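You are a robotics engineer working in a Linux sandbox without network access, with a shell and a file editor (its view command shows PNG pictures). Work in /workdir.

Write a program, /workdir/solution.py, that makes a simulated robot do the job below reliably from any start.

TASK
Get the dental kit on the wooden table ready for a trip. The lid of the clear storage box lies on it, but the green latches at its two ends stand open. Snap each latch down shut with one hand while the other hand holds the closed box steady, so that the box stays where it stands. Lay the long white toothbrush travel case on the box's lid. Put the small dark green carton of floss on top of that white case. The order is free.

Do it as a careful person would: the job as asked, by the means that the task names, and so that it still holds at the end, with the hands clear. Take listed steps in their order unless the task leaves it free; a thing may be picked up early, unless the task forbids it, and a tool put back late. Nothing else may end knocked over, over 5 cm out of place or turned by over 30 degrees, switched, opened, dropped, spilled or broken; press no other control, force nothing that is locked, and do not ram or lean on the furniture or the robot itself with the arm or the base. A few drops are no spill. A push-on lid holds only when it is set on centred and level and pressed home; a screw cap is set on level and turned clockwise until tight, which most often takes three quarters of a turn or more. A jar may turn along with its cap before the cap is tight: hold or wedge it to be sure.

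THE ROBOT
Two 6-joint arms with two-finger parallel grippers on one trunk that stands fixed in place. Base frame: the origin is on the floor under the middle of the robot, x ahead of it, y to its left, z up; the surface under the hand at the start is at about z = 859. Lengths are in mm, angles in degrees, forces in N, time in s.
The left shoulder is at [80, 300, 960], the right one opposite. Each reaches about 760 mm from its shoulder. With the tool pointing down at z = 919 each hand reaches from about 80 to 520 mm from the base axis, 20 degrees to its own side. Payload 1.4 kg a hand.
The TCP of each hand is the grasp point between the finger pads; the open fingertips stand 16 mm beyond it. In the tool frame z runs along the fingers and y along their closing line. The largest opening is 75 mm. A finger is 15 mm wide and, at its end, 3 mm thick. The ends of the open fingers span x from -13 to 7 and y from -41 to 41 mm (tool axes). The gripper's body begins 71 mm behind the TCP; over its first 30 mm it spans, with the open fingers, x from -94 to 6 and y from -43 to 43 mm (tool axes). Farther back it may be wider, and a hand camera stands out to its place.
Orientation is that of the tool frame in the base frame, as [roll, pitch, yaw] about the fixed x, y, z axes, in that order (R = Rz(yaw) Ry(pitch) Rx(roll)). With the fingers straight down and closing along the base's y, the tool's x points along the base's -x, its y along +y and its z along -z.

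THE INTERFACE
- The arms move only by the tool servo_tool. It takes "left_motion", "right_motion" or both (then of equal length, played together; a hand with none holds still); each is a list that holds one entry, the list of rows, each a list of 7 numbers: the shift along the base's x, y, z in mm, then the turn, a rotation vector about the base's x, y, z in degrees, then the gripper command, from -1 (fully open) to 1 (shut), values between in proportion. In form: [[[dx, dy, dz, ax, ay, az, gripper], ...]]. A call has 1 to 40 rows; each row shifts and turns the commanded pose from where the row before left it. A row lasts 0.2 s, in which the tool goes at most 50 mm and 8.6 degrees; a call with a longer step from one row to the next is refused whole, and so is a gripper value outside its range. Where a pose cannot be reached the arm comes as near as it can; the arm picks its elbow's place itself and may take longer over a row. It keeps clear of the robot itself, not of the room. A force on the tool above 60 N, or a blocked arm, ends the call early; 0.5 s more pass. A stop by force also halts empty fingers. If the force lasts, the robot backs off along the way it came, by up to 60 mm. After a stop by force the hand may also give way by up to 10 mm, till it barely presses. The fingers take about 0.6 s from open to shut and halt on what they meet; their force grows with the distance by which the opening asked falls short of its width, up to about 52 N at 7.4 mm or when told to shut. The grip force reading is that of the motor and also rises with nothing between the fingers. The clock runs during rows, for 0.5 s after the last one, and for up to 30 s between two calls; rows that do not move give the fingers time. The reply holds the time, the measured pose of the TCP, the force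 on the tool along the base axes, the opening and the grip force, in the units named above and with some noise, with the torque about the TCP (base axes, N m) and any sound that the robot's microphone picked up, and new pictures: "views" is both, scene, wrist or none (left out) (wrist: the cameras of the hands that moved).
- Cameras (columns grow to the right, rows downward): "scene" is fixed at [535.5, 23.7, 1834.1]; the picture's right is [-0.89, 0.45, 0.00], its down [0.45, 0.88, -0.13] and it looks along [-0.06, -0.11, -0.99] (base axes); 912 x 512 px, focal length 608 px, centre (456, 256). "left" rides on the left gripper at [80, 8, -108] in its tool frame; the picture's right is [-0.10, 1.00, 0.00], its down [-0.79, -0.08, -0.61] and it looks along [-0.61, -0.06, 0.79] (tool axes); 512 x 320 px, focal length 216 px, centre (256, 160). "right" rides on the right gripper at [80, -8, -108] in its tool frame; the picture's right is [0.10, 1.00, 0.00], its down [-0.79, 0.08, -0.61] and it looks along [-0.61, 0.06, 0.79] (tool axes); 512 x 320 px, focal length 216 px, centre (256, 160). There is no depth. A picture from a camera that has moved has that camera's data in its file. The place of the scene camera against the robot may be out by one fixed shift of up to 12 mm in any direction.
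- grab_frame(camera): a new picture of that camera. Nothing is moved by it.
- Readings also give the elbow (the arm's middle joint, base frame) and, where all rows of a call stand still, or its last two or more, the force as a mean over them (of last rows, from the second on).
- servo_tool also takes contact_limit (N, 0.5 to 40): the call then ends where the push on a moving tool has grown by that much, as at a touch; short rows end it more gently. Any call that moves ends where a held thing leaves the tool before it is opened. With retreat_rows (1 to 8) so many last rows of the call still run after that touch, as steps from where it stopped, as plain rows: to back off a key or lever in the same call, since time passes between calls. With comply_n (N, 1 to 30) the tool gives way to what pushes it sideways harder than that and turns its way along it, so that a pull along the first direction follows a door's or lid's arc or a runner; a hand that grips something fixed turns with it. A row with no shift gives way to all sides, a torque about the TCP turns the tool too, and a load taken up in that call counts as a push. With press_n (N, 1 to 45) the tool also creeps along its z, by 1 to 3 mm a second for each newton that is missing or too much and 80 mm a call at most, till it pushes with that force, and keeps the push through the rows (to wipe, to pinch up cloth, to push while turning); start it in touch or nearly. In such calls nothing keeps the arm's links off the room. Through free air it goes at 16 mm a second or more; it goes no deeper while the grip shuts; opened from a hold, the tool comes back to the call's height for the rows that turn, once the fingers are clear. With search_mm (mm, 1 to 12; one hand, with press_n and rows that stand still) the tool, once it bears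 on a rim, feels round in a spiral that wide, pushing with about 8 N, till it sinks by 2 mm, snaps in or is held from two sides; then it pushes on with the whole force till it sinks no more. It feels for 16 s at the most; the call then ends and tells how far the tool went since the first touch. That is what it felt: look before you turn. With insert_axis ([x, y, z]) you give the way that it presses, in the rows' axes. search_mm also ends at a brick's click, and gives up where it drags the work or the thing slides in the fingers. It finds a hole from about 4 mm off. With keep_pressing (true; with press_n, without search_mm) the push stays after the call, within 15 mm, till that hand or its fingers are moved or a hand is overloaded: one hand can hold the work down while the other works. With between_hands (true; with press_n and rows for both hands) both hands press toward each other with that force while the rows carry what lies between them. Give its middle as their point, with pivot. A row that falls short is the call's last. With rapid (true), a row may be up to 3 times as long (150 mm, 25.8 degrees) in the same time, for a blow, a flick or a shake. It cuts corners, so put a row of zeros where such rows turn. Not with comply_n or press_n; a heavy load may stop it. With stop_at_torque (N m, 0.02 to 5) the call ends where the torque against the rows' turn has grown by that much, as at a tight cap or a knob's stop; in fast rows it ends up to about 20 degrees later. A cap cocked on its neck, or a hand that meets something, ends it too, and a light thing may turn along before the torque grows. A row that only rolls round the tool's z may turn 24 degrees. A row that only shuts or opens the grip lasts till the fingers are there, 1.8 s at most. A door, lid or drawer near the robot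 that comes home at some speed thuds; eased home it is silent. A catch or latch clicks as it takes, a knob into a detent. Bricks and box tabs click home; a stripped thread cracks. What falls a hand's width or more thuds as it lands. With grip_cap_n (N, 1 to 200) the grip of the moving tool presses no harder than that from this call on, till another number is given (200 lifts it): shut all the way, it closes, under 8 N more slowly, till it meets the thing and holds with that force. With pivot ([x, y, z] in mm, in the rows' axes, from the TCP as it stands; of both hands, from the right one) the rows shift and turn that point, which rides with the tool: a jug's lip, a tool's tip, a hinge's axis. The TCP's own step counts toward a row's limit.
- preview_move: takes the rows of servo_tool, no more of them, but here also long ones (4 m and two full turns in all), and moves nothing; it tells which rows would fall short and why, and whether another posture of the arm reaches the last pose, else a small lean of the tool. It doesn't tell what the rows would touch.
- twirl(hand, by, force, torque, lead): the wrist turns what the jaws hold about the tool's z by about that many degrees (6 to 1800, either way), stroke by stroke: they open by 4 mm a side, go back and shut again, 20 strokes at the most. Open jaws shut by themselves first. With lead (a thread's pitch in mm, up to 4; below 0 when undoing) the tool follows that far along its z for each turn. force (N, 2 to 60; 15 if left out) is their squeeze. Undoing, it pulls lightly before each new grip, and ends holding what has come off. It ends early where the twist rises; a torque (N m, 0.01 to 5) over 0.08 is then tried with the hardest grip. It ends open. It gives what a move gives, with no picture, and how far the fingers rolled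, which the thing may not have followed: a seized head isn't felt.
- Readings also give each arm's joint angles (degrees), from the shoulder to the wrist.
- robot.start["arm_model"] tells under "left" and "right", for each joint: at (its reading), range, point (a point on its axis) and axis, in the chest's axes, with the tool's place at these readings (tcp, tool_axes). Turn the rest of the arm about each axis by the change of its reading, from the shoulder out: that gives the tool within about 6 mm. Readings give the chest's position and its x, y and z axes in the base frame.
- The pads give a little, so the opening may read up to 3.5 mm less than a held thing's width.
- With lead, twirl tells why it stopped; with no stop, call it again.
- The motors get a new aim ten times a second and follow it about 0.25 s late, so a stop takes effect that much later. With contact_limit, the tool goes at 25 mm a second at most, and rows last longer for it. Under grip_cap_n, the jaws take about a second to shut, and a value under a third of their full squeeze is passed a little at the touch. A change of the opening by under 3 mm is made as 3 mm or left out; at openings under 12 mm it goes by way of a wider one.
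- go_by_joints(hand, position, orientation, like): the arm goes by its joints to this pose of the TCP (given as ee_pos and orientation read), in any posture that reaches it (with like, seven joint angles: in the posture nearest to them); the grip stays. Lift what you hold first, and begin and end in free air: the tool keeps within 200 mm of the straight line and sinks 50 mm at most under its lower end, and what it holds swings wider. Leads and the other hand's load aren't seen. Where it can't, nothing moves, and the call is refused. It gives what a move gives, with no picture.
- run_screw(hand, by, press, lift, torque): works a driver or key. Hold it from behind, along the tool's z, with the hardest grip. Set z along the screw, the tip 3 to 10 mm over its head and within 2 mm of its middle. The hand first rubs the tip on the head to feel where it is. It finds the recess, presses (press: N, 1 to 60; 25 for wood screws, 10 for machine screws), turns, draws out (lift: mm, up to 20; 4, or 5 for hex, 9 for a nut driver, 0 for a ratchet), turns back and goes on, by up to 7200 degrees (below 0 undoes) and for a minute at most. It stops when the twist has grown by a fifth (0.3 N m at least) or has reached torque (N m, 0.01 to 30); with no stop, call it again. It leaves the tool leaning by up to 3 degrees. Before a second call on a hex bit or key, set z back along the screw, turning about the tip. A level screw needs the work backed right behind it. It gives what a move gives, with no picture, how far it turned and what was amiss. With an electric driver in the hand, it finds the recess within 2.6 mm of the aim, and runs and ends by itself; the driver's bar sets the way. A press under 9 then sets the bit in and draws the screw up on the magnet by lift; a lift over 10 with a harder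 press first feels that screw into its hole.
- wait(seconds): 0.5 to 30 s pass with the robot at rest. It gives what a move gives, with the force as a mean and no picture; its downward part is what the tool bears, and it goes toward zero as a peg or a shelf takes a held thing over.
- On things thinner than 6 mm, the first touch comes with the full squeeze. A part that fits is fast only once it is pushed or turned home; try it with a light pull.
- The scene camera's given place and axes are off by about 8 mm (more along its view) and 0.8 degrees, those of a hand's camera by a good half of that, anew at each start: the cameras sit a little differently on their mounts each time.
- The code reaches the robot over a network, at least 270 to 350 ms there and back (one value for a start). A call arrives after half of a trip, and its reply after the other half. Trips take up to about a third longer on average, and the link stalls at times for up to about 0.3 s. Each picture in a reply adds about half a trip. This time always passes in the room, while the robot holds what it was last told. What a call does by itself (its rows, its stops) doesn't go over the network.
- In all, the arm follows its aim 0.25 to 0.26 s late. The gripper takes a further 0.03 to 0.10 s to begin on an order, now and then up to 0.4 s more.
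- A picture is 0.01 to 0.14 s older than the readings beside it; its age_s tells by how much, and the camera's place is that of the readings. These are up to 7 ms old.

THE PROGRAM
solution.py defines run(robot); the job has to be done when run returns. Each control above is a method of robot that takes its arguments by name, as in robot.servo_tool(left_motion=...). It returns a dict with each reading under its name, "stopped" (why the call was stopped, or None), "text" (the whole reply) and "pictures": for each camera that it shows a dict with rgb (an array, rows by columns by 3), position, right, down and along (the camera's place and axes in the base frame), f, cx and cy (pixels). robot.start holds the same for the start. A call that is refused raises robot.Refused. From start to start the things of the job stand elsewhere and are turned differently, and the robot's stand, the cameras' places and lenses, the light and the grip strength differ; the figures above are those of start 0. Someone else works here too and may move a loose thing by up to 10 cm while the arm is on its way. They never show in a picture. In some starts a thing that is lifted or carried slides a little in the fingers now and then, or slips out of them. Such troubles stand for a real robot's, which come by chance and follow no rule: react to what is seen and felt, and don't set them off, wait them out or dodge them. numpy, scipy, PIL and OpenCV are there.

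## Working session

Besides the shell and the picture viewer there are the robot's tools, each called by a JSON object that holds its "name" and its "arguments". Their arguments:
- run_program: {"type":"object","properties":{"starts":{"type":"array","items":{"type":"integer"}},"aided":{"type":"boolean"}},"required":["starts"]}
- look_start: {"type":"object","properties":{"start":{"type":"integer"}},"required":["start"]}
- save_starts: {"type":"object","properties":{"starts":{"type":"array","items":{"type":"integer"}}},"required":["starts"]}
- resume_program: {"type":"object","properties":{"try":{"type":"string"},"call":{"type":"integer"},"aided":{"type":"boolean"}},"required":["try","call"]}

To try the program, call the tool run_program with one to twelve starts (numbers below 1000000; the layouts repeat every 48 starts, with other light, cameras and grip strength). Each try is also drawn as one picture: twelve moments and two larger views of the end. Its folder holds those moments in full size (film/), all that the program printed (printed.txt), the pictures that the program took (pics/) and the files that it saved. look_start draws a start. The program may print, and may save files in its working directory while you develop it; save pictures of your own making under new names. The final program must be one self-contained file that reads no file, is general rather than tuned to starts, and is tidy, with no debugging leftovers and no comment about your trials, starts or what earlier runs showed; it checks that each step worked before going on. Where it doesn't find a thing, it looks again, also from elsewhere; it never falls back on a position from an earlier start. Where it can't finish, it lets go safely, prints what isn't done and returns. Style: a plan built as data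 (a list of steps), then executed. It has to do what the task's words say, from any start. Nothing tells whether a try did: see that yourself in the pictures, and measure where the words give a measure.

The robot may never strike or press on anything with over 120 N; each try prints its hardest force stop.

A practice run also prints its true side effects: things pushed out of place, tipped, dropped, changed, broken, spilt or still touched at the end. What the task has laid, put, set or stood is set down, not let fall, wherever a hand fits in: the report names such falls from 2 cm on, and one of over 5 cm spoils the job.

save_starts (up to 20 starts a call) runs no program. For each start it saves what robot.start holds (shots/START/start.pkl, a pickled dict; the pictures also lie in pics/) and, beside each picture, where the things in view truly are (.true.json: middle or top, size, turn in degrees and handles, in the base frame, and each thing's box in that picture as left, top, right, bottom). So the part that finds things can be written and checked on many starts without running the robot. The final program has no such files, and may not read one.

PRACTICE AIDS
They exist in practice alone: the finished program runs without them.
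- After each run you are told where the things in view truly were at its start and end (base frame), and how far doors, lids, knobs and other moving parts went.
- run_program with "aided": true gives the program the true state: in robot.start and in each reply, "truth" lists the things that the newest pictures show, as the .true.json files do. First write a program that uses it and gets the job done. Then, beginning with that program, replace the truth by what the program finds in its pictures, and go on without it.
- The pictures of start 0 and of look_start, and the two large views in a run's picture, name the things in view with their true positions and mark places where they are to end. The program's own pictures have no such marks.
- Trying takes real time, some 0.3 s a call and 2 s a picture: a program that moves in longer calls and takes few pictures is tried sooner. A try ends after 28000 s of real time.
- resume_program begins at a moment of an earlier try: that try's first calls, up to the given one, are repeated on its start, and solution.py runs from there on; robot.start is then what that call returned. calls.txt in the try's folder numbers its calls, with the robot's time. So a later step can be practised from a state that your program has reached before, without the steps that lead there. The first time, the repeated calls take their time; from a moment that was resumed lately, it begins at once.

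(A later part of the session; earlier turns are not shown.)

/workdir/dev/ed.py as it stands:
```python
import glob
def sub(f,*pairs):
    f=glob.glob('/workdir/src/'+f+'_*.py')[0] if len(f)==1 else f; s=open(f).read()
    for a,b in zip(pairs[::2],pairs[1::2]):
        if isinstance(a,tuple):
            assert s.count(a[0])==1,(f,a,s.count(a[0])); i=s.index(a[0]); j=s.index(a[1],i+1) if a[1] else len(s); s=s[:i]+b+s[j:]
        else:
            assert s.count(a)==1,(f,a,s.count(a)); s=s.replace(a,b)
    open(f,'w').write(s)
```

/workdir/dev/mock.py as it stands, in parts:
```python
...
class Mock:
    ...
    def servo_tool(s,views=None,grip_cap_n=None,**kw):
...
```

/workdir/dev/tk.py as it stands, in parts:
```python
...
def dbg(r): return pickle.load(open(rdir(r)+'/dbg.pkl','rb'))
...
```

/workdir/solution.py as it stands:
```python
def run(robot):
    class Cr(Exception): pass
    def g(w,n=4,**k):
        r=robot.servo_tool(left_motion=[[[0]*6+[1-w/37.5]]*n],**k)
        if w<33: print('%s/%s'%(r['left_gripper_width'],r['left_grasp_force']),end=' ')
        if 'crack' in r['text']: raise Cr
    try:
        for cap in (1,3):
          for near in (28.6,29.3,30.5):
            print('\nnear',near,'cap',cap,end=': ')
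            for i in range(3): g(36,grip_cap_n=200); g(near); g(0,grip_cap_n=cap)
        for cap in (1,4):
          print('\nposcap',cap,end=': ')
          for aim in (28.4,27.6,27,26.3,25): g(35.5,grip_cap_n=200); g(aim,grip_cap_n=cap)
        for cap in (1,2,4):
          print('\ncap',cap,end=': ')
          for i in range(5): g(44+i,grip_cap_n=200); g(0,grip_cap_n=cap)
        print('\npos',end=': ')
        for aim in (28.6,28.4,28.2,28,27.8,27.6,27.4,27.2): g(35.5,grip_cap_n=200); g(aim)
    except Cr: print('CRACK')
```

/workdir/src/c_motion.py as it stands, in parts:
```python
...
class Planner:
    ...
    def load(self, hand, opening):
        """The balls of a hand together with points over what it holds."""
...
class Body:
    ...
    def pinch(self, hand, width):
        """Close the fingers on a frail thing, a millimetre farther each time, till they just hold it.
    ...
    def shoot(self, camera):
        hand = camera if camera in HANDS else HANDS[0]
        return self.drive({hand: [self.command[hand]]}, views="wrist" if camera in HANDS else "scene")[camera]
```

```bash
cd /workdir/runs && for d in 053_* 054_* 060_* 061_* 064_* 065_* 066_* 067_* 068_*; do echo "== $d"; tail -n +2 $d/solution.py | grep -v "^def run\|^import" | cut -c1-150 | tail -11; cut -c1-230 $d/printed.txt | grep . | head -5; done
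```

```text
== 053_start120
        R[0]=r=robot.servo_tool(**{h+'_motion':[[[0,0,dz/n,0,0,0,1-w/37.5]]*n]},**k)
        if r['stopped'] or 'crack' in r['text'] or r[h+'_grasp_force']>20: print('[!',r['stopped'],'crack' in r['text'],w,r[h+'_gripper_width'],r[h+'_
        return r[h+'_gripper_width'],r[h+'_grasp_force']
    for i in range(50):
        width=W+rng.uniform(-1.2,1.2)
        for k,o in enumerate(width-np.arange(-0.5,7,1.5)):
            a=raw(o+6,grip_cap_n=200)[0]; ask=a-round(a-o)+0.13
            w,f=raw(ask)
            if f>4.5: break
        w2,f2=raw(ask,4,15); raw(ask,4,-15)
        print('%d:%.1f/%.0f,%.0f'%(k,w,f,f2),end=' '); raw(W+22)
1:51.0/8,7 3:50.4/16,16 1:50.6/10,10 2:50.6/6,7 1:50.6/10,9 1:50.6/6,7 2:50.6/9,10 1:50.6/7,7 2:50.6/9,10 1:50.6/10,9 2:50.6/10,10 1:50.6/6,7 1:50.6/9,10 2:50.6/10,10 2:50.4/16,16 1:50.6/7,6 1:50.6/10,10 1:50.6/7,6 1:50.6/10,9 1:5
== 054_start120
        R[0]=r=robot.servo_tool(**{h+'_motion':[[[0,0,dz/n,0,0,0,1-w/37.5]]*n]},**k)
        if r['stopped'] or 'crack' in r['text'] or r[h+'_grasp_force']>20: print('[!',r['stopped'],'crack' in r['text'],w,r[h+'_gripper_width'],r[h+'_
        return r[h+'_gripper_width'],r[h+'_grasp_force']
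    for i in range(50):
        width=W+rng.uniform(-1.2,1.2)
        for k,o in enumerate(width-np.arange(-0.5,7,1.5)):
            a=raw(o+6,grip_cap_n=200)[0]; ask=a-round(a-o)+0.13
            w,f=raw(ask)
            if f>4.5: break
        w2,f2=raw(ask,4,15); raw(ask,4,-15)
        print('%d:%.1f/%.0f,%.0f'%(k,w,f,f2),end=' '); raw(W+22)
1:29.4/6,6 3:27.7/6,7 2:27.7/8,7 2:28.6/5,4 2:27.9/7,7 4:23.9/0,0 4:25.0/0,0 4:23.9/0,0 4:23.9/0,0 4:23.1/0,0 4:23.9/0,0 4:23.9/0,0 4:23.1/0,0 2:28.1/6,6 2:27.9/8,8 4:23.9/0,0 4:22.9/0,0 4:23.9/0,0 4:22.9/0,0 4:22.9/0,0 4:25.0/0,0
== 060_start146
    W=[robot.start['left_gripper_width']]
    def go(w,rows=4):
        w=W[0]-round(W[0]-w)+0.1
        r=robot.servo_tool(left_motion=[[[0]*6+[1-w/37.5]]*rows]); W[0]=r['left_gripper_width']
        return '%.1f>%.1f/%.0f%s%s'%(w,W[0],r['left_grasp_force'],'S'*bool(r['stopped']),'C'*('crack' in r['text']))
    for ask in (28.4,27.4):
        for step in (6,10,21):
            o=[]
            for _ in range(6):
                go(ask+step); o.append(go(ask))
            print(step,*o)
6 28.4>29.0/4 28.0>28.3/0SC 28.4>28.3/0 28.4>28.3/0 28.4>28.3/0 28.4>28.3/0
10 28.2>28.3/0 28.2>28.3/0 28.2>28.3/0 28.2>28.3/0 28.2>28.3/0 28.2>28.3/0
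21 28.4>28.3/0 28.4>28.3/0 28.4>28.3/0 28.4>28.3/0 28.4>28.3/0 28.4>28.3/0
6 27.3>27.3/0 27.3>27.3/0 27.3>27.3/0 27.3>27.3/0 27.3>27.3/0 27.3>27.3/0
10 27.5>27.3/0 27.5>27.3/0 27.5>27.3/0 27.5>27.3/0 27.5>27.3/0 27.5>27.3/0
== 061_start146
    W=[robot.start['left_gripper_width']]
    def go(w,rows=4):
        w=W[0]-round(W[0]-w)+0.1
        r=robot.servo_tool(left_motion=[[[0]*6+[1-w/37.5]]*rows]); W[0]=r['left_gripper_width']
        return '%.1f>%.1f/%.0f%s%s'%(w,W[0],r['left_grasp_force'],'S'*bool(r['stopped']),'C'*('crack' in r['text']))
    for ask,n in ((26.4,14),(25.4,8),(24.4,4),(23.4,4)):
        o=[]
        for _ in range(n):
            go(48); o.append(go(ask))
            if 'C' in o[-1]: print(*o); return
        print(*o)
26.4>26.9/10 26.0>26.9/11 26.0>26.9/7 26.0>26.2/3SC
== 064_start160
        r=robot.servo_tool(left_motion=[[[0]*6+[1-w/37.5]]*4]); S[:]=r['left_gripper_width'],r['left_grasp_force'],'S'*bool(r['stopped'])+'C'*('crack'
        L[-1].append((w,*S))
    for i in range(90):
        L.append([]); width=B+rng.normal()*0.5
        go(S[0]-round(S[0]-width)+0.28)
        while S[1]<3.5 and S[0]>width-5 and not S[2]:
            for c in (5,-5.72): go(S[0]+c)
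        if 'C' in S[2]: break
        go(W0+rng.uniform(-2,2))
    pickle.dump(L,open('p.pkl','wb'))
    print(len(L),'stops',sum(any(x[3] for x in l) for l in L))
7 stops 1
== 065_start160
        r=robot.servo_tool(left_motion=[[[0]*6+[1-w/37.5]]*4]); S[:]=r['left_gripper_width'],r['left_grasp_force'],'S'*bool(r['stopped'])+'C'*('crack'
        L[-1].append((w,*S))
    for i in range(70):
        L.append([]); width=B+rng.normal()*0.5
        go(width+7); go(S[0]-5.72)
        while S[1]<3.5 and S[0]>width-5 and not S[2]:
            for c in (5,-5.72): go(S[0]+c)
        if 'C' in S[2]: break
        go(W0+rng.uniform(-2,2))
    pickle.dump(L,open('p.pkl','wb'))
    print(len(L),'stops',sum(any(x[3] for x in l) for l in L))
2 stops 1
== 066_start160
        L[-1].append((w,*S))
    for i in range(60):
        L.append([]); width=B+rng.normal()*0.5
        for k in range(5):
            go(width+2.5-k); go(S[0]-1.8)
            if S[1]>(4 if i<40 else 6 if i<50 else 8) or S[2]: break
            go(width+8)
        if 'C' in S[2]: break
        go(W0+rng.uniform(-2,2))
    pickle.dump(L,open('p.pkl','wb'))
    print(len(L),'stops',sum(any(x[3] for x in l) for l in L))
21 stops 8
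== 067_start160
        r=robot.servo_tool(left_motion=[[[0]*6+[1-w/37.5]]*4]); S[:]=r['left_gripper_width'],r['left_grasp_force'],'S'*bool(r['stopped'])+'C'*('crack'
        L[-1].append((w,*S))
    for i in range(80):
        L.append([]); width=B+rng.normal()*0.5
        go(width+7); go(S[0]-5.7)
        while S[1]<2 and S[0]>width-5 and not S[2]:
            for c in (5,-5.7): go(S[0]+c)
        if 'C' in S[2]: break
        go(W0+rng.uniform(-2,2))
    pickle.dump(L,open('p.pkl','wb'))
    print(len(L),'stops',sum(any(x[3] for x in l) for l in L))
80 stops 16
== 068_start146
        r=robot.servo_tool(left_motion=[[[0]*6+[1-w/37.5]]*4]); S[:]=r['left_gripper_width'],r['left_grasp_force'],'S'*bool(r['stopped'])+'C'*('crack'
        L[-1].append((w,*S))
    for i in range(80):
        L.append([]); width=B+rng.normal()*0.5
        go(width+9); go(S[0]-7.7)
        while S[1]<2 and S[0]>width-5 and not S[2]:
            for c in (7,-7.7): go(S[0]+c)
        if 'C' in S[2]: break
        go(W0+rng.uniform(-2,2))
    pickle.dump(L,open('p.pkl','wb'))
    print(len(L),'stops',sum(any(x[3] for x in l) for l in L))
80 stops 8
```

```bash
cd /workdir/runs && python3 - <<'E'
import pickle,numpy as np
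L=pickle.load(open('051_start120/g.pkl','rb'))
for kind,a,b,c in L:
    exp=(51.6-b[0])*6
    if max(b[2],c[2])>exp+8 or b[4]: print(kind,'from %.2f aim %.2f'%(a[1],b[0]),b[1:3],c[1:3],'S' if b[4] else '')
L=pickle.load(open('052_start120/g.pkl','rb'))
import collections
for n in range(1,5):
  for cap in (4,1):
    f=np.array([[x[3][2],x[4][2],x[5][2]] for x in L if x[0]==n and x[1]==cap]); print(n,cap,np.percentile(f.max(1),[0,50,90,100]))
E
```

```text
2 from 67.00 aim 50.76 (50.6, 15.0) (50.6, 14.9) 
0 from 65.70 aim 50.42 (50.4, 58.2) (50.4, 57.9) S
2 from 72.70 aim 50.52 (50.4, 58.4) (50.4, 57.8) S
2 from 71.60 aim 50.44 (50.4, 58.0) (50.4, 58.1) S
0 from 69.50 aim 50.26 (50.4, 58.0) (50.4, 57.9) 
0 from 69.90 aim 50.68 (50.6, 15.1) (50.6, 14.7) 
1 from 63.60 aim 50.07 (50.4, 58.7) (50.4, 59.5) 
2 from 70.30 aim 50.07 (50.4, 58.8) (50.4, 59.4) 
0 from 64.90 aim 50.66 (50.6, 15.5) (50.6, 15.0) 
2 from 70.80 aim 50.54 (50.4, 58.0) (50.4, 57.0) 
1 from 72.70 aim 50.21 (50.4, 58.5) (50.4, 59.4) 
0 from 65.70 aim 50.56 (50.4, 57.9) (50.4, 57.3) 
1 from 69.90 aim 50.52 (50.4, 57.5) (50.4, 57.3) 
1 from 69.10 aim 50.64 (50.6, 15.1) (50.6, 14.9) 
1 from 67.00 aim 50.44 (50.4, 58.9) (50.4, 58.0) S
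0 from 67.40 aim 50.20 (50.4, 58.8) (50.4, 59.6) 
1 from 63.60 aim 50.39 (50.4, 58.1) (50.4, 58.2) S
2 from 69.50 aim 50.23 (50.4, 58.7) (50.4, 57.8) S
0 from 70.80 aim 50.17 (50.4, 60.2) (50.4, 59.7) S
0 from 67.60 aim 50.35 (50.4, 57.8) (50.4, 58.5) S
0 from 67.40 aim 50.22 (50.4, 58.5) (50.4, 58.1) S
2 from 70.80 aim 50.30 (50.2, 58.4) (50.2, 58.3) S
1 from 63.40 aim 50.01 (50.2, 59.5) (50.2, 60.0) 
2 from 64.50 aim 50.02 (50.2, 60.5) (50.2, 59.9) S
1 from 65.30 aim 50.14 (50.2, 57.9) (50.2, 58.0) S
0 from 68.50 aim 50.05 (50.2, 58.6) (50.2, 58.0) S
0 from 67.40 aim 50.08 (50.2, 58.4) (50.2, 57.8) S
2 from 64.30 aim 49.85 (50.2, 59.4) (50.2, 59.0) 
1 4 [ 4.8  7.2  8.7 23.5]
1 1 [ 1.9   6.4  22.98 23.6 ]
2 4 [5.5 7.  7.3 7.6]
2 1 [ 1.1  6.2  6.6 22.6]
3 4 [2.9  7.1  7.38 7.5 ]
3 1 [1.8 6.1 6.5 6.8]
4 4 [5.7 7.  7.5 7.7]
4 1 [0.9  6.1  6.68 6.8 ]
```

```bash
cd /workdir && cat > solution.py <<'E'
import numpy as np
def run(robot):
    S=[robot.start['left_gripper_width'],0,False]; rng=np.random.default_rng(0)
    def g(w,n=4):
        r=robot.servo_tool(left_motion=[[[0]*6+[1-w/37.5]]*n])
        S[:]=r['left_gripper_width'],r['left_grasp_force'],S[2] or 'crack' in r['text']
        return S[1]
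    print([g(28.4,1) for i in range(14)])
    for i in range(30):
        g(48+rng.uniform(-2,2)); width=28.4+rng.normal()*0.5; o=[]
        for k in range(8):
            g(min(S[0],width+2)+7); aim=S[0]-7.7; f=[g(aim)]
            if f[0]>0.35: f+=[g(aim,1) for _ in range(3)]; o.append('%.1f/%.1f~%.1f'%(S[0],np.mean(f),np.std(f)))
            if np.mean(f)>1.4 or S[2]: break
        print(*o,end=' | ')
        if S[2]: print('CRACK'); return
E
```

```text
(no output)
```

{"name": "resume_program", "arguments": {"try": "088_start1027", "call": 112}}

```text
start 1027: the program ran to its end; ended at 1233 s after 520 calls; force stops 0; side effects: none; picture: runs/092_start1027/film.png
truly, at the start (base frame, mm): clear storage box middle [574.0, 49.0, 896.0], turned -174.0 degrees; clear box front latch middle [564.0, 190.0, 943.0], turned to 90.0 degrees (shut 0.0, open 90.0); clear box back latch middle [594.0, -92.0, 943.0], turned to 90.0 degrees (shut 0.0, open 90.0); toothbrush travel case middle [640.0, -201.0, 877.0], turned -78.0 degrees; clear box lid middle [574.0, 49.0, 937.0], turned -174.0 degrees; mint floss pack middle [486.0, 248.0, 871.0], turned 122.0 degrees; whitening strips box middle [552.0, 117.0, 880.0], turned -174.0 degrees; guest towel middle [649.0, -486.0, 861.0], its own corners [[396.0, -322.0, 862.0], [382.0, -613.0, 864.0], [884.0, -640.0, 862.0], [897.0, -349.0, 862.0]], 100% lying open; throat lozenges pack middle [704.0, 252.0, 883.0], turned 178.0 degrees; toothbrush middle [605.0, 40.0, 903.0], turned -174.0 degrees; floss picks box middle [578.0, 9.0, 880.0], turned -174.0 degrees; cotton scarf middle [676.0, 563.0, 861.0], its own corners [[428.0, 824.0, 862.0], [422.0, 327.0, 863.0], [921.0, 307.0, 862.0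], [927.0, 804.0, 862.0]], 100% lying open; battery tester button middle [789.0, -202.0, 881.0], slid to -0.0 (shut 0.0, open 2.0); battery tester middle [806.0, -190.0, 872.0], turned -100.0 degrees; rechargeable battery middle [789.0, 118.0, 872.0], turned -96.0 degrees; rechargeable battery middle [788.0, 87.0, 872.0], turned -92.0 degrees
truly, at the end (base frame, mm): clear storage box middle [573.0, 48.0, 896.0], turned -174.0 degrees; clear box front latch middle [565.0, 181.0, 924.0], turned to -0.0 degrees (shut 0.0, open 90.0); clear box back latch middle [592.0, -83.0, 924.0], turned to -0.0 degrees (shut 0.0, open 90.0); toothbrush travel case middle [563.0, 49.0, 958.0], turned -20.0 degrees; clear box lid middle [573.0, 48.0, 937.0], turned -174.0 degrees; mint floss pack middle [553.0, 233.0, 871.0], turned 122.0 degrees; whitening strips box middle [551.0, 116.0, 880.0], turned -174.0 degrees; throat lozenges pack middle [704.0, 252.0, 883.0], turned 178.0 degrees; toothbrush middle [604.0, 40.0, 903.0], turned -174.0 degrees; floss picks box middle [577.0, 9.0, 880.0], turned -174.0 degrees; rechargeable battery middle [789.0, 118.0, 872.0], turned -96.0 degrees; rechargeable battery middle [788.0, 87.0, 872.0], turned -92.0 degrees; rechargeable battery middle [787.0, 56.0, 872.0], turned -88.0 degrees; battery dish middle [787.0, 40.0, 870.0], turned -92.0 degrees; rechargeable battery middle [787.0, 25.0, 872.0], turned -96.0 degrees; rechargeable battery middle [786.0, -6.0, 872.0], turned -92.0 degrees
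truly, parts that move: clear box front latch turns from 0 (shut) to 90 (open) degrees: 90 at the start, -0 to 90 on the way, -0 at the end; clear box back latch turns from 0 (shut) to 90 (open) degrees: 90 at the start, -0 to 90 on the way, -0 at the end; battery tester button slides from 0 (shut) to 2 (open) mm: -0 at the start, -0 to -0 on the way, -0 at the end
[2.4, 2.5, 2.6, 2.4, 2.5, 3.1, 2.6, 2.5, 2.2, 3.0, 1.8, 2.6, 1.4, 2.4]
28.5/1.1~0.2 28.1/3.4~0.3 |  |  |  |  |  |  |  |  |  |  |  |  |  |  |  |  |  |  |  |  |  |  |  |  |  |  |  |  |  |
```

```bash
cd /workdir/dev && python3 - <<'E'
from ed import sub
sub('c','''    def holds(self, hand):
        return self.openings[hand] > 8 and self.squeezes[hand] > 0.6
''','''    def squeeze(self, hand):
        """The grip force; a light one as the mean of several readings, since they are noisy."""
        readings = [self.squeezes[hand]]
        while 0.25 < np.mean(readings) < 3 and len(readings) < 5:
            self.read(self.robot.wait(seconds=0.5))
            readings.append(self.squeezes[hand])
        return np.mean(readings)

    def holds(self, hand):
        return self.openings[hand] > 8 and (self.squeezes[hand] > 1 or self.squeeze(hand) > 0.5)
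''',
'''        for _ in range(8):
            self.fingers(hand, min(self.openings[hand], width + 2) + 7)
            with suppress(Trouble):     # so light a touch may come and go, which ends the call
                self.fingers(hand, self.openings[hand] - 7.7)
            if self.squeezes[hand] >= PINCH_FORCE:
                return
''','''        stalled = False
        for _ in range(10):
            before = self.openings[hand]
            self.fingers(hand, min(before, width + 2) + 7)
            with suppress(Trouble):     # so light a touch may come and go, which ends the call
                self.fingers(hand, self.openings[hand] - (8 if stalled else 7.75))
            if self.squeeze(hand) > PINCH_FORCE:
                return
            stalled = self.openings[hand] >= before
''')
sub('a','dict(case=16, floss=4), 2, 200','dict(case=16, floss=4), 1.5, 200')
E
python3 - <<'E'
import glob,pickle,numpy as np
o=[]
for f in sorted(glob.glob('/workdir/runs/08[0-8]*/dbg.pkl')):
    D,MV,st=pickle.load(open(f,'rb'))
    w=np.unique([r['left_gripper_width'] for _,_,r in MV]); w=w[(w>1)&(w<74)]
    qs=np.arange(0.15,0.7,0.0002); e=np.array([abs((w/q+.5)%1-.5).max()*q for q in qs]); ok=qs[e<0.056]
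    o.append('%.2f(%d)'%(ok.max() if len(ok) else 0,len(w)))
print(*o)
E
cd /workdir && cat src/[a-d]_*.py > solution.py && cat >> solution.py <<'E'

def run(robot):
    rng=np.random.default_rng(0); h='left'
    class B(Body):
        def __init__(s): s.robot=robot; s.clicked=False; s.cr=False; s.log=[]; s.read(robot.start)
        def read(s,r):
            s.cr|='crack' in r['text']; s.openings={h:r[h+'_gripper_width']}; s.squeezes={h:r[h+'_grasp_force']}
        def fingers(s,hand,w,**k):
            s.w=w; s.read(robot.servo_tool(left_motion=[[[0]*6+[1-min(w,75)/37.5]]*4],**k)); s.log.append(w)
    b=B()
    for i in range(40):
        b.fingers(h,48+rng.uniform(-2,2)); b.log=[]
        b.pinch(h,28.4+rng.normal()*0.5); f=b.squeeze(h)
        r=robot.servo_tool(left_motion=[[[0,0,dz,0,0,0,1-b.w/37.5] for dz in [5]*4+[-5]*4+[0]]])
        print('%d:%.1f/%.1f%s'%(len(b.log)//2,b.openings[h],f,'S'*bool(r['stopped'])),end=' ')
        if b.cr: print('CRACK'); return
        if r['stopped']: return
E
```

```text
0.24(13) 0.27(7) 0.35(8) 0.35(6) 0.25(9) 0.23(11) 0.31(6) 0.22(12) 0.23(6) 0.35(6) 0.33(8) 0.16(14) 0.38(6) 0.38(8) 0.23(6) 0.35(6) 0.28(6) 0.36(6) 0.29(6) 0.35(6) 0.21(8) 0.61(6) 0.29(6) 0.27(7) 0.39(7) 0.23(7) 0.27(6) 0.31(6) 0.36(6) 0.22(14) 0.26(8) 0.31(8) 0.37(8) 0.31(6) 0.35(6) 0.23(6) 0.38(6) 0.23(9) 0.30(12) 0.29(15) 0.70(1) 0.17(9) 0.19(15) 0.30(10) 0.16(12) 0.25(23) 0.23(15) 0.32(8) 0.23(20) 0.29(13) 0.25(22) 0.23(12) 0.39(6) 0.38(16) 0.21(8) 0.30(6) 0.18(8) 0.23(11) 0.29(6) 0.34(6) 0.24(6) 0.32(6) 0.32(7) 0.39(6)
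```

{"name": "resume_program", "arguments": {"try": "088_start1027", "call": 112}}

```text
start 1027: the program ran to its end; ended at 386 s after 42 calls; force stops 0; side effects: green pack broken; green pack is still touched; picture: runs/093_start1027/film.png
truly, at the start (base frame, mm): clear storage box middle [574.0, 49.0, 896.0], turned -174.0 degrees; clear box front latch middle [564.0, 190.0, 943.0], turned to 90.0 degrees (shut 0.0, open 90.0); clear box back latch middle [594.0, -92.0, 943.0], turned to 90.0 degrees (shut 0.0, open 90.0); toothbrush travel case middle [640.0, -201.0, 877.0], turned -78.0 degrees; clear box lid middle [574.0, 49.0, 937.0], turned -174.0 degrees; mint floss pack middle [486.0, 248.0, 871.0], turned 122.0 degrees; whitening strips box middle [552.0, 117.0, 880.0], turned -174.0 degrees; guest towel middle [649.0, -486.0, 861.0], its own corners [[396.0, -322.0, 862.0], [382.0, -613.0, 864.0], [884.0, -640.0, 862.0], [897.0, -349.0, 862.0]], 100% lying open; throat lozenges pack middle [704.0, 252.0, 883.0], turned 178.0 degrees; toothbrush middle [605.0, 40.0, 903.0], turned -174.0 degrees; floss picks box middle [578.0, 9.0, 880.0], turned -174.0 degrees; cotton scarf middle [676.0, 563.0, 861.0], its own corners [[428.0, 824.0, 862.0], [422.0, 327.0, 863.0], [921.0, 307.0, 862.0], [927.0, 804.0, 862.0]], 100% lying open; battery tester button middle [789.0, -202.0, 881.0], slid to -0.0 (shut 0.0, open 2.0); battery tester middle [806.0, -190.0, 872.0], turned -100.0 degrees; rechargeable battery middle [789.0, 118.0, 872.0], turned -96.0 degrees; rechargeable battery middle [788.0, 87.0, 872.0], turned -92.0 degrees
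truly, at the end (base frame, mm): clear storage box middle [573.0, 48.0, 896.0], turned -174.0 degrees; clear box front latch middle [565.0, 181.0, 924.0], turned to -0.0 degrees (shut 0.0, open 90.0); clear box back latch middle [592.0, -83.0, 924.0], turned to -0.0 degrees (shut 0.0, open 90.0); toothbrush travel case middle [563.0, 49.0, 958.0], turned -20.0 degrees; clear box lid middle [573.0, 48.0, 937.0], turned -174.0 degrees; mint floss pack middle [556.0, 232.0, 873.0], turned 121.0 degrees; whitening strips box middle [551.0, 116.0, 880.0], turned -174.0 degrees; throat lozenges pack middle [704.0, 252.0, 883.0], turned 178.0 degrees; toothbrush middle [604.0, 40.0, 903.0], turned -174.0 degrees; floss picks box middle [577.0, 9.0, 880.0], turned -174.0 degrees; rechargeable battery middle [789.0, 118.0, 872.0], turned -96.0 degrees; rechargeable battery middle [788.0, 87.0, 872.0], turned -92.0 degrees; rechargeable battery middle [787.0, 56.0, 872.0], turned -88.0 degrees; battery dish middle [787.0, 40.0, 870.0], turned -92.0 degrees; rechargeable battery middle [787.0, 25.0, 872.0], turned -96.0 degrees; rechargeable battery middle [786.0, -6.0, 872.0], turned -92.0 degrees
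truly, parts that move: clear box front latch turns from 0 (shut) to 90 (open) degrees: 90 at the start, -0 to 90 on the way, -0 at the end; clear box back latch turns from 0 (shut) to 90 (open) degrees: 90 at the start, -0 to 90 on the way, -0 at the end; battery tester button slides from 0 (shut) to 2 (open) mm: -0 at the start, -0 to -0 on the way, -0 at the end
3:28.1/3.0 8:23.6/2.6 CRACK
```

```bash
cd /workdir && cat src/[a-d]_*.py > solution.py && cat > dev/x10.py <<'E'

def run(robot):
    rng=np.random.default_rng(0); h='left'; F=open('steps.txt','w')
    class Cr(Exception): pass
    class B(Body):
        def __init__(s): s.robot=robot; s.clicked=False; s.log=[]; s.read(robot.start)
        def read(s,r):
            s.openings={h:r[h+'_gripper_width']}; s.squeezes={h:r[h+'_grasp_force']}
            print('%s/%s%s'%(s.openings[h],s.squeezes[h],'S'*bool(r.get('stopped'))),end=' ',file=F,flush=True)
            if 'crack' in r['text']: raise Cr
        def fingers(s,hand,w,**k):
            print('[%.2f]'%w,end='',file=F)
            s.w=w; s.read(robot.servo_tool(left_motion=[[[0]*6+[1-min(w,75)/37.5]]*4],**k)); s.log.append(w)
    b=B()
    try:
      for i in range(40):
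        print(file=F)
        b.fingers(h,48+rng.uniform(-2,2)); b.log=[]
        b.pinch(h,28.4+rng.normal()*0.5); f=b.squeeze(h)
        print('lift',end=' ',file=F); b.read(robot.servo_tool(left_motion=[[[0,0,dz,0,0,0,1-b.w/37.5] for dz in [5]*4+[-5]*4+[0]]]))
    except Cr: print('CRACK',i)
E
cat dev/x10.py >> solution.py
```

```text
(no output)
```

{"name": "resume_program", "arguments": {"try": "088_start1027", "call": 112}}

```text
start 1027: the program ran to its end; ended at 561 s after 144 calls; force stops 0; side effects: green pack broken; picture: runs/094_start1027/film.png
truly, at the start (base frame, mm): clear storage box middle [574.0, 49.0, 896.0], turned -174.0 degrees; clear box front latch middle [564.0, 190.0, 943.0], turned to 90.0 degrees (shut 0.0, open 90.0); clear box back latch middle [594.0, -92.0, 943.0], turned to 90.0 degrees (shut 0.0, open 90.0); toothbrush travel case middle [640.0, -201.0, 877.0], turned -78.0 degrees; clear box lid middle [574.0, 49.0, 937.0], turned -174.0 degrees; mint floss pack middle [486.0, 248.0, 871.0], turned 122.0 degrees; whitening strips box middle [552.0, 117.0, 880.0], turned -174.0 degrees; guest towel middle [649.0, -486.0, 861.0], its own corners [[396.0, -322.0, 862.0], [382.0, -613.0, 864.0], [884.0, -640.0, 862.0], [897.0, -349.0, 862.0]], 100% lying open; throat lozenges pack middle [704.0, 252.0, 883.0], turned 178.0 degrees; toothbrush middle [605.0, 40.0, 903.0], turned -174.0 degrees; floss picks box middle [578.0, 9.0, 880.0], turned -174.0 degrees; cotton scarf middle [676.0, 563.0, 861.0], its own corners [[428.0, 824.0, 862.0], [422.0, 327.0, 863.0], [921.0, 307.0, 862.0], [927.0, 804.0, 862.0]], 100% lying open; battery tester button middle [789.0, -202.0, 881.0], slid to -0.0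 (shut 0.0, open 2.0); battery tester middle [806.0, -190.0, 872.0], turned -100.0 degrees; rechargeable battery middle [789.0, 118.0, 872.0], turned -96.0 degrees; rechargeable battery middle [788.0, 87.0, 872.0], turned -92.0 degrees
truly, at the end (base frame, mm): clear storage box middle [573.0, 48.0, 896.0], turned -174.0 degrees; clear box front latch middle [565.0, 181.0, 924.0], turned to -0.0 degrees (shut 0.0, open 90.0); clear box back latch middle [592.0, -83.0, 924.0], turned to -0.0 degrees (shut 0.0, open 90.0); toothbrush travel case middle [563.0, 49.0, 958.0], turned -20.0 degrees; clear box lid middle [573.0, 48.0, 937.0], turned -174.0 degrees; mint floss pack middle [555.0, 230.0, 871.0], turned 121.0 degrees; whitening strips box middle [551.0, 116.0, 880.0], turned -174.0 degrees; throat lozenges pack middle [704.0, 252.0, 883.0], turned 178.0 degrees; toothbrush middle [604.0, 40.0, 903.0], turned -174.0 degrees; floss picks box middle [577.0, 9.0, 880.0], turned -174.0 degrees; rechargeable battery middle [789.0, 118.0, 872.0], turned -96.0 degrees; rechargeable battery middle [788.0, 87.0, 872.0], turned -92.0 degrees; rechargeable battery middle [787.0, 56.0, 872.0], turned -88.0 degrees; battery dish middle [787.0, 40.0, 870.0], turned -92.0 degrees; rechargeable battery middle [787.0, 25.0, 872.0], turned -96.0 degrees; rechargeable battery middle [786.0, -6.0, 872.0], turned -92.0 degrees
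truly, parts that move: clear box front latch turns from 0 (shut) to 90 (open) degrees: 90 at the start, -0 to 90 on the way, -0 at the end; clear box back latch turns from 0 (shut) to 90 (open) degrees: 90 at the start, -0 to 90 on the way, -0 at the end; battery tester button slides from 0 (shut) to 2 (open) mm: -0 at the start, -0 to -0 on the way, -0 at the end
CRACK 11
```

```bash
cd /workdir/runs && tail -4 094_start1027/steps.txt | cut -c1-900
```

```text
[49.45]49.4/0.1 [37.24]37.2/0.1 [29.45]29.3/0.2 [36.30]36.5/0.0 [28.75]28.5/1.2 28.5/0.8 28.5/1.5 28.5/0.2 28.5/0.5 [35.50]35.3/0.3 [27.55]27.4/11.9S lift 27.4/12.1 
[47.20]47.5/0.0 [37.92]37.6/0.0 [29.85]29.6/0.0 [36.60]36.5/0.1 [28.75]28.5/0.1 [35.50]35.3/0.1 [27.55]27.4/11.6S lift 27.4/11.9 
[46.11]46.4/0.1 [38.08]38.4/0.0 [30.65]30.4/0.0 [37.40]37.6/0.1 [29.85]29.6/0.1 [36.60]36.5/0.0 [28.75]28.5/0.6 28.5/0.2 28.5/0.2 28.5/0.1 28.5/0.2 [35.50]35.3/0.0 [27.55]27.4/12.4S lift 27.4/11.8 
[48.68]48.6/0.0 [37.58]37.6/0.2 [29.85]29.6/0.1 [36.60]36.5/0.0 [28.75]28.5/0.1 [35.50]35.3/0.0 [27.55]22.0/23.7S 
```

```bash
cd /workdir/runs && python3 - <<'E'
import re
for l in open('094_start1027/steps.txt'):
    p=re.findall(r'\[[^\[]*',l)
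    print(''.join(p[-4:]).strip())
E
cd /workdir/dev; python3 - <<'E'
from tk import *
D,MV,st=dbg('088:1027')
print([r['text'] for n,kw,r in MV if n==114][0][-420:])
E
for d in 041_start80 042_start80 043_start80 044_start80 045_start120 046_start120; do echo == $d; grep -v "^def run\|^import" ../runs/$d/solution.py | cut -c1-140 | tail -7; tr '\n' '|' < ../runs/$d/printed.txt | cut -c1-420; echo; done
```

```text
[36.60]36.5/0.1 [28.75]28.9/1.0 28.9/1.7 28.9/1.4 28.9/1.3 28.5/1.0 [35.50]35.7/0.0 [27.95]28.1/3.0 lift 28.1/3.0
[36.30]36.5/0.0 [28.75]28.5/1.1 28.5/1.4 28.5/1.8 28.5/0.9 28.5/1.2 [35.50]35.7/0.0 [27.95]28.1/3.8 lift 28.1/3.2
[36.30]36.1/0.1 [28.35]28.5/0.9 28.5/1.0 28.5/1.6 28.5/1.7 28.5/0.9 [35.50]35.3/0.1 [27.55]28.1/2.8 28.1/3.9 lift 28.1/3.3
[36.30]36.1/0.1 [28.35]28.1/0.6 28.1/1.4 28.1/1.7 28.1/1.2 28.1/0.9 [35.10]35.3/0.1 [27.55]28.1/3.8 lift 28.1/4.1
[35.90]36.1/0.0 [28.35]28.1/1.5 28.1/1.3 28.1/1.5 28.1/1.7 28.1/1.2 [35.10]35.3/0.0 [27.55]28.1/4.5 lift 28.1/3.5
[37.42]36.9/0.2 [29.15]28.9/0.0 [35.90]36.1/0.0 [28.35]28.1/1.5 28.1/1.4 28.1/1.7 28.1/1.9 28.1/1.8 28.1/1.5 28.1/1.4 28.1/1.7 28.1/1.4 lift 28.1/1.1
[36.30]36.5/0.0 [28.75]28.5/1.3 28.5/0.9 28.5/1.1 28.5/0.7 28.5/0.7 [35.50]35.3/0.1 [27.55]28.1/3.0 lift 28.1/3.0
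[37.03]36.9/0.1 [29.15]28.9/0.1 [35.90]36.1/0.0 [28.35]28.1/1.8 28.1/1.2 28.1/1.8 28.1/1.8 28.1/1.5 28.1/1.4 28.1/1.6 28.1/1.6 28.1/1.9 lift 28.1/1.6
[36.30]36.5/0.0 [28.75]28.5/1.2 28.5/0.8 28.5/1.5 28.5/0.2 28.5/0.5 [35.50]35.3/0.3 [27.55]27.4/11.9S lift 27.4/12.1
[36.60]36.5/0.1 [28.75]28.5/0.1 [35.50]35.3/0.1 [27.55]27.4/11.6S lift 27.4/11.9
[36.60]36.5/0.0 [28.75]28.5/0.6 28.5/0.2 28.5/0.2 28.5/0.1 28.5/0.2 [35.50]35.3/0.0 [27.55]27.4/12.4S lift 27.4/11.8
[36.60]36.5/0.0 [28.75]28.5/0.1 [35.50]35.3/0.0 [27.55]22.0/23.7S
ripper_width: 71.4
right_grasp_force: 0.0
right_joint angles: [-27.0, -15.9, 0.0, 106.3, 72.2, 89.7, -0.3]
right_elbow: [13.0, -276.0, 1214.0]
left joints allow a turn about the tool's z of: [60.0, -170.0]
chest position: [-0.2, 0.0, 959.8]
chest axes: [[1.0, 0.0, 0.0], [0.0, 1.0, 0.0], [0.0, 0.0, 1.0]]
heard: crack
stopped in row 4 (left hand): the held thing left the tool; the commanded pose is now the measured one
== 041_start80
    def go(w,c):
        t=R[0]['t']; b.fingers(h,w,c); cr='crack' in R[0]['text']
        print('ask %.1f cap %s -> %.1f F %.1f dt %.1f %s'%(w,c,b.openings[h],R[0][h+'_grasp_force'],R[0]['t']-t,'CRACK' if cr else '')); ret
    for k in range(6):
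        if go(0,4): break
        b.fingers(h,o,4)
    print(R[0]['text'])
ask 0.0 cap 4 -> 41.2 F 5.0 dt 4.1 CRACK|t: 219.0|left_ee_pos: [504.9, 298.3, 886.4]|left_orientation: [-178.1, 33.5, -109.1]|left_force: [-1.9, -0.5, 1.6]|left_mean force: [-0.62, -0.02, 0.61]|left_torque: [0.0, -0.03, 0.03]|left_gripper_width: 41.2|left_grasp_force: 5.0|left_joint angles: [7.0, 33.7, 0.0, 83.2, 53.0, 122.2, 74.5]|left_elbow: [225.0, 279.9, 1179.9]|right_ee_pos: [258.7, -401.7, 1030.1]|right_orienta

== 042_start80
    def go(w,c):
        t=R[0]['t']; b.fingers(h,w,c); cr='crack' in R[0]['text']
        print('ask %.1f cap %s -> %.1f F %.1f dt %.1f %s'%(w,c,b.openings[h],R[0][h+'_grasp_force'],R[0]['t']-t,'CRACK' if cr else '')); ret
    W=o-26
    for d in np.arange(-1.5,8,0.4):
        b.fingers(h,W+7,200)
        if go(W-d,200): break
ask 45.4 cap 200 -> 45.8 F 0.0 dt 1.8 |ask 45.0 cap 200 -> 45.0 F 0.9 dt 1.8 |ask 44.6 cap 200 -> 45.0 F 0.2 dt 1.7 |ask 44.2 cap 200 -> 44.4 F 2.1 dt 1.8 |ask 43.8 cap 200 -> 44.2 F 4.0 dt 1.8 |ask 43.4 cap 200 -> 44.0 F 5.0 dt 1.9 |ask 43.0 cap 200 -> 43.9 F 5.2 dt 1.9 |ask 42.6 cap 200 -> 43.0 F 10.1 dt 2.0 |ask 42.2 cap 200 -> 43.2 F 7.5 dt 1.6 |ask 41.8 cap 200 -> 42.5 F 10.3 dt 2.1 |ask 41.4 cap 200 -> 42.8 F 7

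== 043_start80
    for d in (1,2,2,3,3,4,4):
        if go(W-d,4): return
        if go(0,4): return
        b.fingers(h,o,4); print()
    for c in (1,1,2,2,2,3,3,3,4,4,4,4,4,4):
        if go(0,c): return
        b.fingers(h,o,4)

== 044_start80
    for d in (1,1,2,2,3,3,4,4):
        if go(W-d,4): return
        if go(0,4): return
        raw(o,4); print()
    for c in (1,1,2,2,2,3,3,3,4,4,4,4,4,4):
        if go(0,c): return
        raw(o,4)
42.9/4>42.8 F1.3 dt3.3 STOP; 0.0/4>39.2 F9.1 dt1.6 CRACK; 

== 045_start120
    W=o-26
    for w in (W+15,W+10,W+5): go(w,4)
    print()
    for d in np.arange(-1.2,8,0.6):
        go(W+5,200)
        if go(W-d,200): break
        raw(W+5,200); go(W-0.5,200); print()
43.5/4>42.2 F0.0; 38.5/4>38.2 F0.1; 33.5/4>32.1 F0.2; |33.5/200>32.1 F0.1; 29.7/200>29.6 F3.2; 28.0/200>29.2 F8.2; |33.5/200>33.2 F0.2; 29.1/200>29.6 F4.0; 28.0/200>29.2 F8.0; |33.5/200>33.2 F0.0; 28.5/200>29.2 F7.2; 28.0/200>29.4 F6.8; |33.5/200>33.4 F0.1; 27.9/200>27.7 F0.0 CRACK STOP; 

== 046_start120
        print('%.1f F%.1f t%.1f%s%s'%(b.openings[h],r[h+'_grasp_force'],r['t']-t,' CRACK' if cr else '',' STOP' if r['stopped'] else ''),end
    W=o-26
    for c,n in ((1,14),(2,14),(3,10),(4,14)):
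        print('\ncap',c)
        for k in range(n):
            if go(0,c): return
            raw(o-(k*0.7)%3,200)
|cap 1|30.4 F0.9 t3.3; 29.6 F2.8 t3.4; 29.8 F1.6 t3.2; 29.4 F3.3 t3.3; 29.2 F4.9 t3.2; 30.2 F0.5 t2.8; 26.2 F3.6 t3.8 CRACK; 
```

```bash
cd /workdir/runs && python3 - <<'E'
import pickle
f=lambda l:' '.join('[%.2f]%.1f/%.1f%s'%x for x in l)
for d in ('064_start160','065_start160'):
    L=pickle.load(open(d+'/p.pkl','rb')); print(d,f(L[-1][-5:]))
L=pickle.load(open('066_start160/p.pkl','rb'))
for l in L[-14:]: print(f(l[-5:]))
for d in ('067_start160','068_start146'):
    L=pickle.load(open(d+'/p.pkl','rb')); print(d,sorted(l[-1][2] for l in L)[-8:], sorted(round(l[-1][1]-l[-1][0],2) for l in L)[-8:])
    print([f(l[-2:]) for l in L if l[-1][3] or l[-1][2]>6][:6])
E
```

```text
064_start160 [41.28]41.2/0.0SC
065_start160 [42.38]42.3/2.7 [47.30]47.4/0.0 [41.68]42.1/3.1 [47.10]46.9/0.0 [41.18]41.4/0.1SC
[41.90]41.4/3.1 [49.68]49.2/0.1 [43.18]43.2/0.0 [41.40]41.2/4.7 [60.80]61.2/0.1
[42.40]44.2/0.1 [50.03]50.1/0.1 [43.53]43.0/0.2 [41.20]40.9/5.1 [62.27]62.1/0.0
[41.70]43.5/0.1 [50.51]50.4/0.1 [42.01]42.3/0.1 [40.50]40.7/7.3 [61.79]61.6/0.1
[41.90]41.4/3.1 [50.24]50.4/0.1 [42.74]42.3/0.0 [40.50]40.7/7.9S [60.60]60.5/0.1
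[41.90]41.4/2.8 [49.97]50.4/0.1 [42.47]42.3/0.0 [40.50]40.7/7.6S [62.69]62.6/0.0
[41.90]43.7/0.0 [50.75]50.6/0.1 [42.25]42.6/0.0 [40.80]40.7/6.4 [61.63]61.6/0.0
[41.20]43.0/0.1 [49.93]49.9/0.1 [41.43]40.5/8.7 [38.70]39.1/9.6 [64.02]63.9/0.1
[40.30]42.1/0.0 [50.07]49.9/0.0 [40.57]40.9/0.1 [39.10]39.1/6.5S [62.70]63.2/0.0
[40.30]39.8/3.3 [49.80]49.7/0.0 [41.30]41.6/0.0 [39.80]39.6/5.4 [61.66]61.4/0.1
[40.80]42.6/0.0 [50.22]50.6/0.1 [41.72]41.4/0.1 [39.60]39.3/5.3 [62.99]63.5/0.2
[40.50]39.8/2.2 [50.41]50.8/0.0 [40.91]40.7/0.0 [38.90]39.1/7.9 [61.34]61.2/0.1
[39.60]41.4/0.0 [49.97]50.4/0.0 [40.47]40.5/0.6 [38.70]38.9/9.1 [63.66]63.9/0.1
[40.10]41.9/0.0 [50.69]50.8/0.1 [41.19]40.9/0.2 [39.10]39.1/7.1 [61.53]61.2/0.1
[41.17]41.4/0.0 [39.60]41.4/0.1 [49.67]49.2/0.0 [40.17]40.2/0.8 [38.40]38.0/0.1C
067_start160 [0.1, 0.1, 0.1, 0.1, 0.2, 0.2, 0.2, 0.2] [0.4, 0.41, 0.45, 0.47, 0.47, 0.48, 0.51, 0.54]
[]
068_start146 [0.1, 0.1, 0.1, 0.2, 0.2, 0.2, 0.2, 0.2] [0.43, 0.45, 0.47, 0.49, 0.5, 0.53, 0.56, 0.65]
[]
```

```bash
cd /workdir/runs && python3 - <<'E'
import pickle,numpy as np
L=pickle.load(open('051_start120/g.pkl','rb'))
rows=[]
for i,(kind,a,b,c) in enumerate(L[:230]):
    tgt=a[1]-round(a[1]-b[0])
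    if b[0]>49.6: rows.append((round(tgt,1),round(b[0]-tgt,2),b[1],b[2],c[2],round(b[3]-a[3],1),'S' if b[4] else '',kind))
last=None
for r in sorted(rows):
    if r[0]!=last: print('\ntarget',r[0],end=': '); last=r[0]
    print('%+.2f>%.1f/%.0f%s'%(r[1],r[2],r[3],r[6]),end='  ')
E
```

```text
target 49.4: +0.46>50.8/7  +0.46>50.8/8  
target 49.5: +0.19>50.8/8  +0.40>50.8/8  +0.50>50.8/7  
target 49.6: +0.00>50.8/7  +0.00>50.8/8  +0.07>50.8/7  +0.28>50.8/7  +0.46>50.8/8  +0.47>50.4/59  
target 49.7: -0.07>50.8/8  
target 49.8: -0.10>50.8/6  +0.07>50.8/6  +0.08>50.8/6  +0.09>50.8/6  +0.12>50.8/7  +0.16>50.8/7  +0.18>50.8/7  +0.21>50.8/7  +0.28>51.0/6  +0.37>50.4/60S  +0.40>50.8/6  
target 49.9: -0.05>50.8/7  +0.37>50.8/6  +0.43>50.8/5  
target 50.0: -0.29>50.8/6  -0.24>50.8/8  +0.05>50.8/7  +0.11>50.8/5  +0.20>51.0/5  +0.25>51.0/5  +0.44>50.4/59S  +0.48>51.0/5  
target 50.1: -0.16>51.0/5  +0.35>50.8/5  
target 50.2: -0.29>50.8/7  -0.25>50.8/7  -0.08>51.0/5  +0.09>51.0/4  +0.13>51.0/4  
target 50.3: -0.31>50.8/8  -0.23>50.4/59  -0.14>51.0/4  
target 50.4: -0.20>50.4/59  -0.18>50.4/58S  -0.07>51.0/4  
target 50.5: -0.27>50.4/59S  -0.24>50.4/58  -0.20>51.0/4  -0.06>51.0/4  +0.09>51.0/3  +0.13>51.0/3  
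target 50.6: -0.25>50.4/58S  -0.21>50.4/58S  -0.16>50.4/58S  -0.08>51.2/3  -0.06>51.0/3  -0.02>51.0/4  -0.01>51.0/3  +0.16>51.0/2  +0.18>51.0/2  +0.19>51.2/3  
target 50.7: -0.49>50.4/58  -0.28>50.4/58S  -0.24>51.0/3  -0.18>50.4/58S  -0.15>51.0/3  -0.14>50.4/58  +0.05>51.0/3  +0.09>51.0/3  +0.26>51.0/3  +0.30>51.0/3  
target 50.8: -0.26>50.4/58  -0.14>51.2/3  +0.15>51.0/3  +0.15>51.2/2  +0.22>51.2/2  
target 50.9: -0.38>50.4/58  -0.24>50.6/16  -0.22>50.6/15  -0.11>51.2/3  -0.10>51.2/2  +0.01>51.2/2  +0.19>51.2/2  
target 51.0: -0.24>50.6/15  
target 51.1: -0.46>50.6/15  
target 51.2: -0.42>51.0/4  
target 51.3: -0.31>51.4/0  
target 51.4: -0.42>51.4/0  
```

```bash
cd /workdir/dev && python3 - <<'E'
from ed import sub
sub('c',('''        They are exact only in moves''','''    def shoot('''),'''        Each touch is their least step of 3 mm, asked for a little short, so that they don't force their way on."""
        self.fingers(hand, width + 8.5)
        for _ in range(8):
            self.fingers(hand, self.openings[hand] - 4)
            with suppress(Trouble):     # so light a touch may come and go, which ends the call
                self.fingers(hand, self.openings[hand] - 2.4)
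            if self.squeeze(hand) > PINCH_FORCE:
                return
            self.fingers(hand, self.openings[hand] + 6)

''')
E
grep -n -A16 "def pinch" ../src/c_motion.py; cd /workdir; cat src/[a-d]_*.py dev/x10.py > solution.py; python3 -m py_compile solution.py
cat > dev/st.py <<'E'
import re,sys,numpy as np
o=[]
for l in open('/workdir/runs/%s/steps.txt'%sys.argv[1].replace(':','_start')):
    if not l.strip(): continue
    a,_,b=l.partition('lift'); s=[]
    for p in re.findall(r'\[[^\[]*',a):
        v=re.findall(r'([\d.]+)/([\d.]+)',p); f=np.mean([float(x[1]) for x in v])
        if f>0.35 or 'S' in p: s.append('%s/%.1f%s'%(v[0][0],f,'S'*('S' in p)))
    o.append(' '.join(s)+'>'+b.strip().partition('/')[2])
print(' | '.join(o)); print(l[-200:])
E
```

```text
417:    def pinch(self, hand, width):
418-        """Close the fingers on a frail thing, a millimetre farther each time, till they just hold it.
419-        Each touch is their least step of 3 mm, asked for a little short, so that they don't force their way on."""
420-        self.fingers(hand, width + 8.5)
421-        for _ in range(8):
422-            self.fingers(hand, self.openings[hand] - 4)
423-            with suppress(Trouble):     # so light a touch may come and go, which ends the call
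424-                self.fingers(hand, self.openings[hand] - 2.4)
425-            if self.squeeze(hand) > PINCH_FORCE:
426-                return
427-            self.fingers(hand, self.openings[hand] + 6)
428-
429-    def shoot(self, camera):
430-        hand = camera if camera in HANDS else HANDS[0]
431-        return self.drive({hand: [self.command[hand]]}, views="wrist" if camera in HANDS else "scene")[camera]
```

{"name": "resume_program", "arguments": {"try": "088_start1027", "call": 112}}

```text
start 1027: the program ran to its end; ended at 1471 s after 699 calls; force stops 0; side effects: green pack is still touched; picture: runs/095_start1027/film.png
truly, at the start (base frame, mm): clear storage box middle [574.0, 49.0, 896.0], turned -174.0 degrees; clear box front latch middle [564.0, 190.0, 943.0], turned to 90.0 degrees (shut 0.0, open 90.0); clear box back latch middle [594.0, -92.0, 943.0], turned to 90.0 degrees (shut 0.0, open 90.0); toothbrush travel case middle [640.0, -201.0, 877.0], turned -78.0 degrees; clear box lid middle [574.0, 49.0, 937.0], turned -174.0 degrees; mint floss pack middle [486.0, 248.0, 871.0], turned 122.0 degrees; whitening strips box middle [552.0, 117.0, 880.0], turned -174.0 degrees; guest towel middle [649.0, -486.0, 861.0], its own corners [[396.0, -322.0, 862.0], [382.0, -613.0, 864.0], [884.0, -640.0, 862.0], [897.0, -349.0, 862.0]], 100% lying open; throat lozenges pack middle [704.0, 252.0, 883.0], turned 178.0 degrees; toothbrush middle [605.0, 40.0, 903.0], turned -174.0 degrees; floss picks box middle [578.0, 9.0, 880.0], turned -174.0 degrees; cotton scarf middle [676.0, 563.0, 861.0], its own corners [[428.0, 824.0, 862.0], [422.0, 327.0, 863.0], [921.0, 307.0, 862.0], [927.0, 804.0, 862.0]], 100%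 lying open; battery tester button middle [789.0, -202.0, 881.0], slid to -0.0 (shut 0.0, open 2.0); battery tester middle [806.0, -190.0, 872.0], turned -100.0 degrees; rechargeable battery middle [789.0, 118.0, 872.0], turned -96.0 degrees; rechargeable battery middle [788.0, 87.0, 872.0], turned -92.0 degrees
truly, at the end (base frame, mm): clear storage box middle [573.0, 48.0, 896.0], turned -174.0 degrees; clear box front latch middle [565.0, 181.0, 924.0], turned to -0.0 degrees (shut 0.0, open 90.0); clear box back latch middle [592.0, -83.0, 924.0], turned to -0.0 degrees (shut 0.0, open 90.0); toothbrush travel case middle [563.0, 49.0, 958.0], turned -20.0 degrees; clear box lid middle [573.0, 48.0, 937.0], turned -174.0 degrees; mint floss pack middle [564.0, 214.0, 874.0], turned 124.0 degrees; whitening strips box middle [551.0, 116.0, 880.0], turned -174.0 degrees; throat lozenges pack middle [704.0, 252.0, 883.0], turned 178.0 degrees; toothbrush middle [604.0, 40.0, 903.0], turned -174.0 degrees; floss picks box middle [577.0, 9.0, 880.0], turned -174.0 degrees; rechargeable battery middle [789.0, 118.0, 872.0], turned -96.0 degrees; rechargeable battery middle [788.0, 87.0, 872.0], turned -92.0 degrees; rechargeable battery middle [787.0, 56.0, 872.0], turned -88.0 degrees; battery dish middle [787.0, 40.0, 870.0], turned -92.0 degrees; rechargeable battery middle [787.0, 25.0, 872.0], turned -96.0 degrees; rechargeable battery middle [786.0, -6.0, 872.0], turned -92.0 degrees
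truly, parts that move: clear box front latch turns from 0 (shut) to 90 (open) degrees: 90 at the start, -0 to 90 on the way, -0 at the end; clear box back latch turns from 0 (shut) to 90 (open) degrees: 90 at the start, -0 to 90 on the way, -0 at the end; battery tester button slides from 0 (shut) to 2 (open) mm: -0 at the start, -0 to -0 on the way, -0 at the end
```

```bash
cd /workdir/dev && python3 st.py 095:1027
```

```text
> | 28.9/1.1 28.1/3.2>3.6 | 28.5/1.3 28.1/3.2>3.9 | 28.5/0.9 28.1/3.2>3.4 | 28.1/1.4 28.1/4.0>3.8 | 28.1/1.5>1.8 | 28.5/0.8 28.1/3.0>3.1 | 28.1/1.1 28.1/3.5>3.7 | 28.5/1.7>1.7 | 28.5/0.7 28.1/3.2S>3.3 | 28.5/1.5 28.1/4.3>3.6 | 28.1/1.1 28.1/3.3>3.7 | 28.1/1.4 28.1/4.0>3.5 | 28.1/1.5 28.1/3.2>3.6 | 28.1/1.3 28.1/3.6>4.3 | 28.5/2.0>1.9 | 28.5/1.0 28.1/3.3>3.7 | 28.5/1.5>1.3 | 28.5/0.5 28.1/3.7S>3.1 | 28.1/1.0 27.7/3.2>2.9 | 28.5/2.1>2.6 | 28.5/1.3 28.1/3.4>3.5 | 28.5/1.6>1.4 | 28.1/3.1>3.1 | 28.5/1.3 28.1/3.8S>3.2 | 28.5/1.3 28.1/3.7>3.3 | 28.1/1.7>1.7 | 28.1/3.4>3.5 | 28.5/1.7>1.6 | 28.5/1.2 28.1/3.0>3.2 | 28.5/1.7>2.1 | 28.1/2.8>2.6 | 28.1/1.3 27.7/4.3>3.1 | 28.1/1.3 27.7/3.6>3.7 | 28.1/2.0>2.4 | 28.5/1.3>1.1 | 28.9/0.9 28.1/2.8>2.9 | 28.5/1.8>1.9 | 28.1/3.0>2.6 | 28.1/1.3 27.7/4.0>3.5 | 28.1/2.2>2.0
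1 [30.70]30.0/0.0 [36.00]35.7/0.0 [31.70]31.9/0.0 [29.50]28.9/0.1 [34.90]35.0/0.1 [31.00]30.8/0.0 [28.40]28.1/1.7 28.1/2.1 28.1/2.0 28.1/1.9 28.1/2.0 28.1/2.2 28.1/2.5 28.1/2.5 28.1/2.5 lift 28.1/2.0 
```

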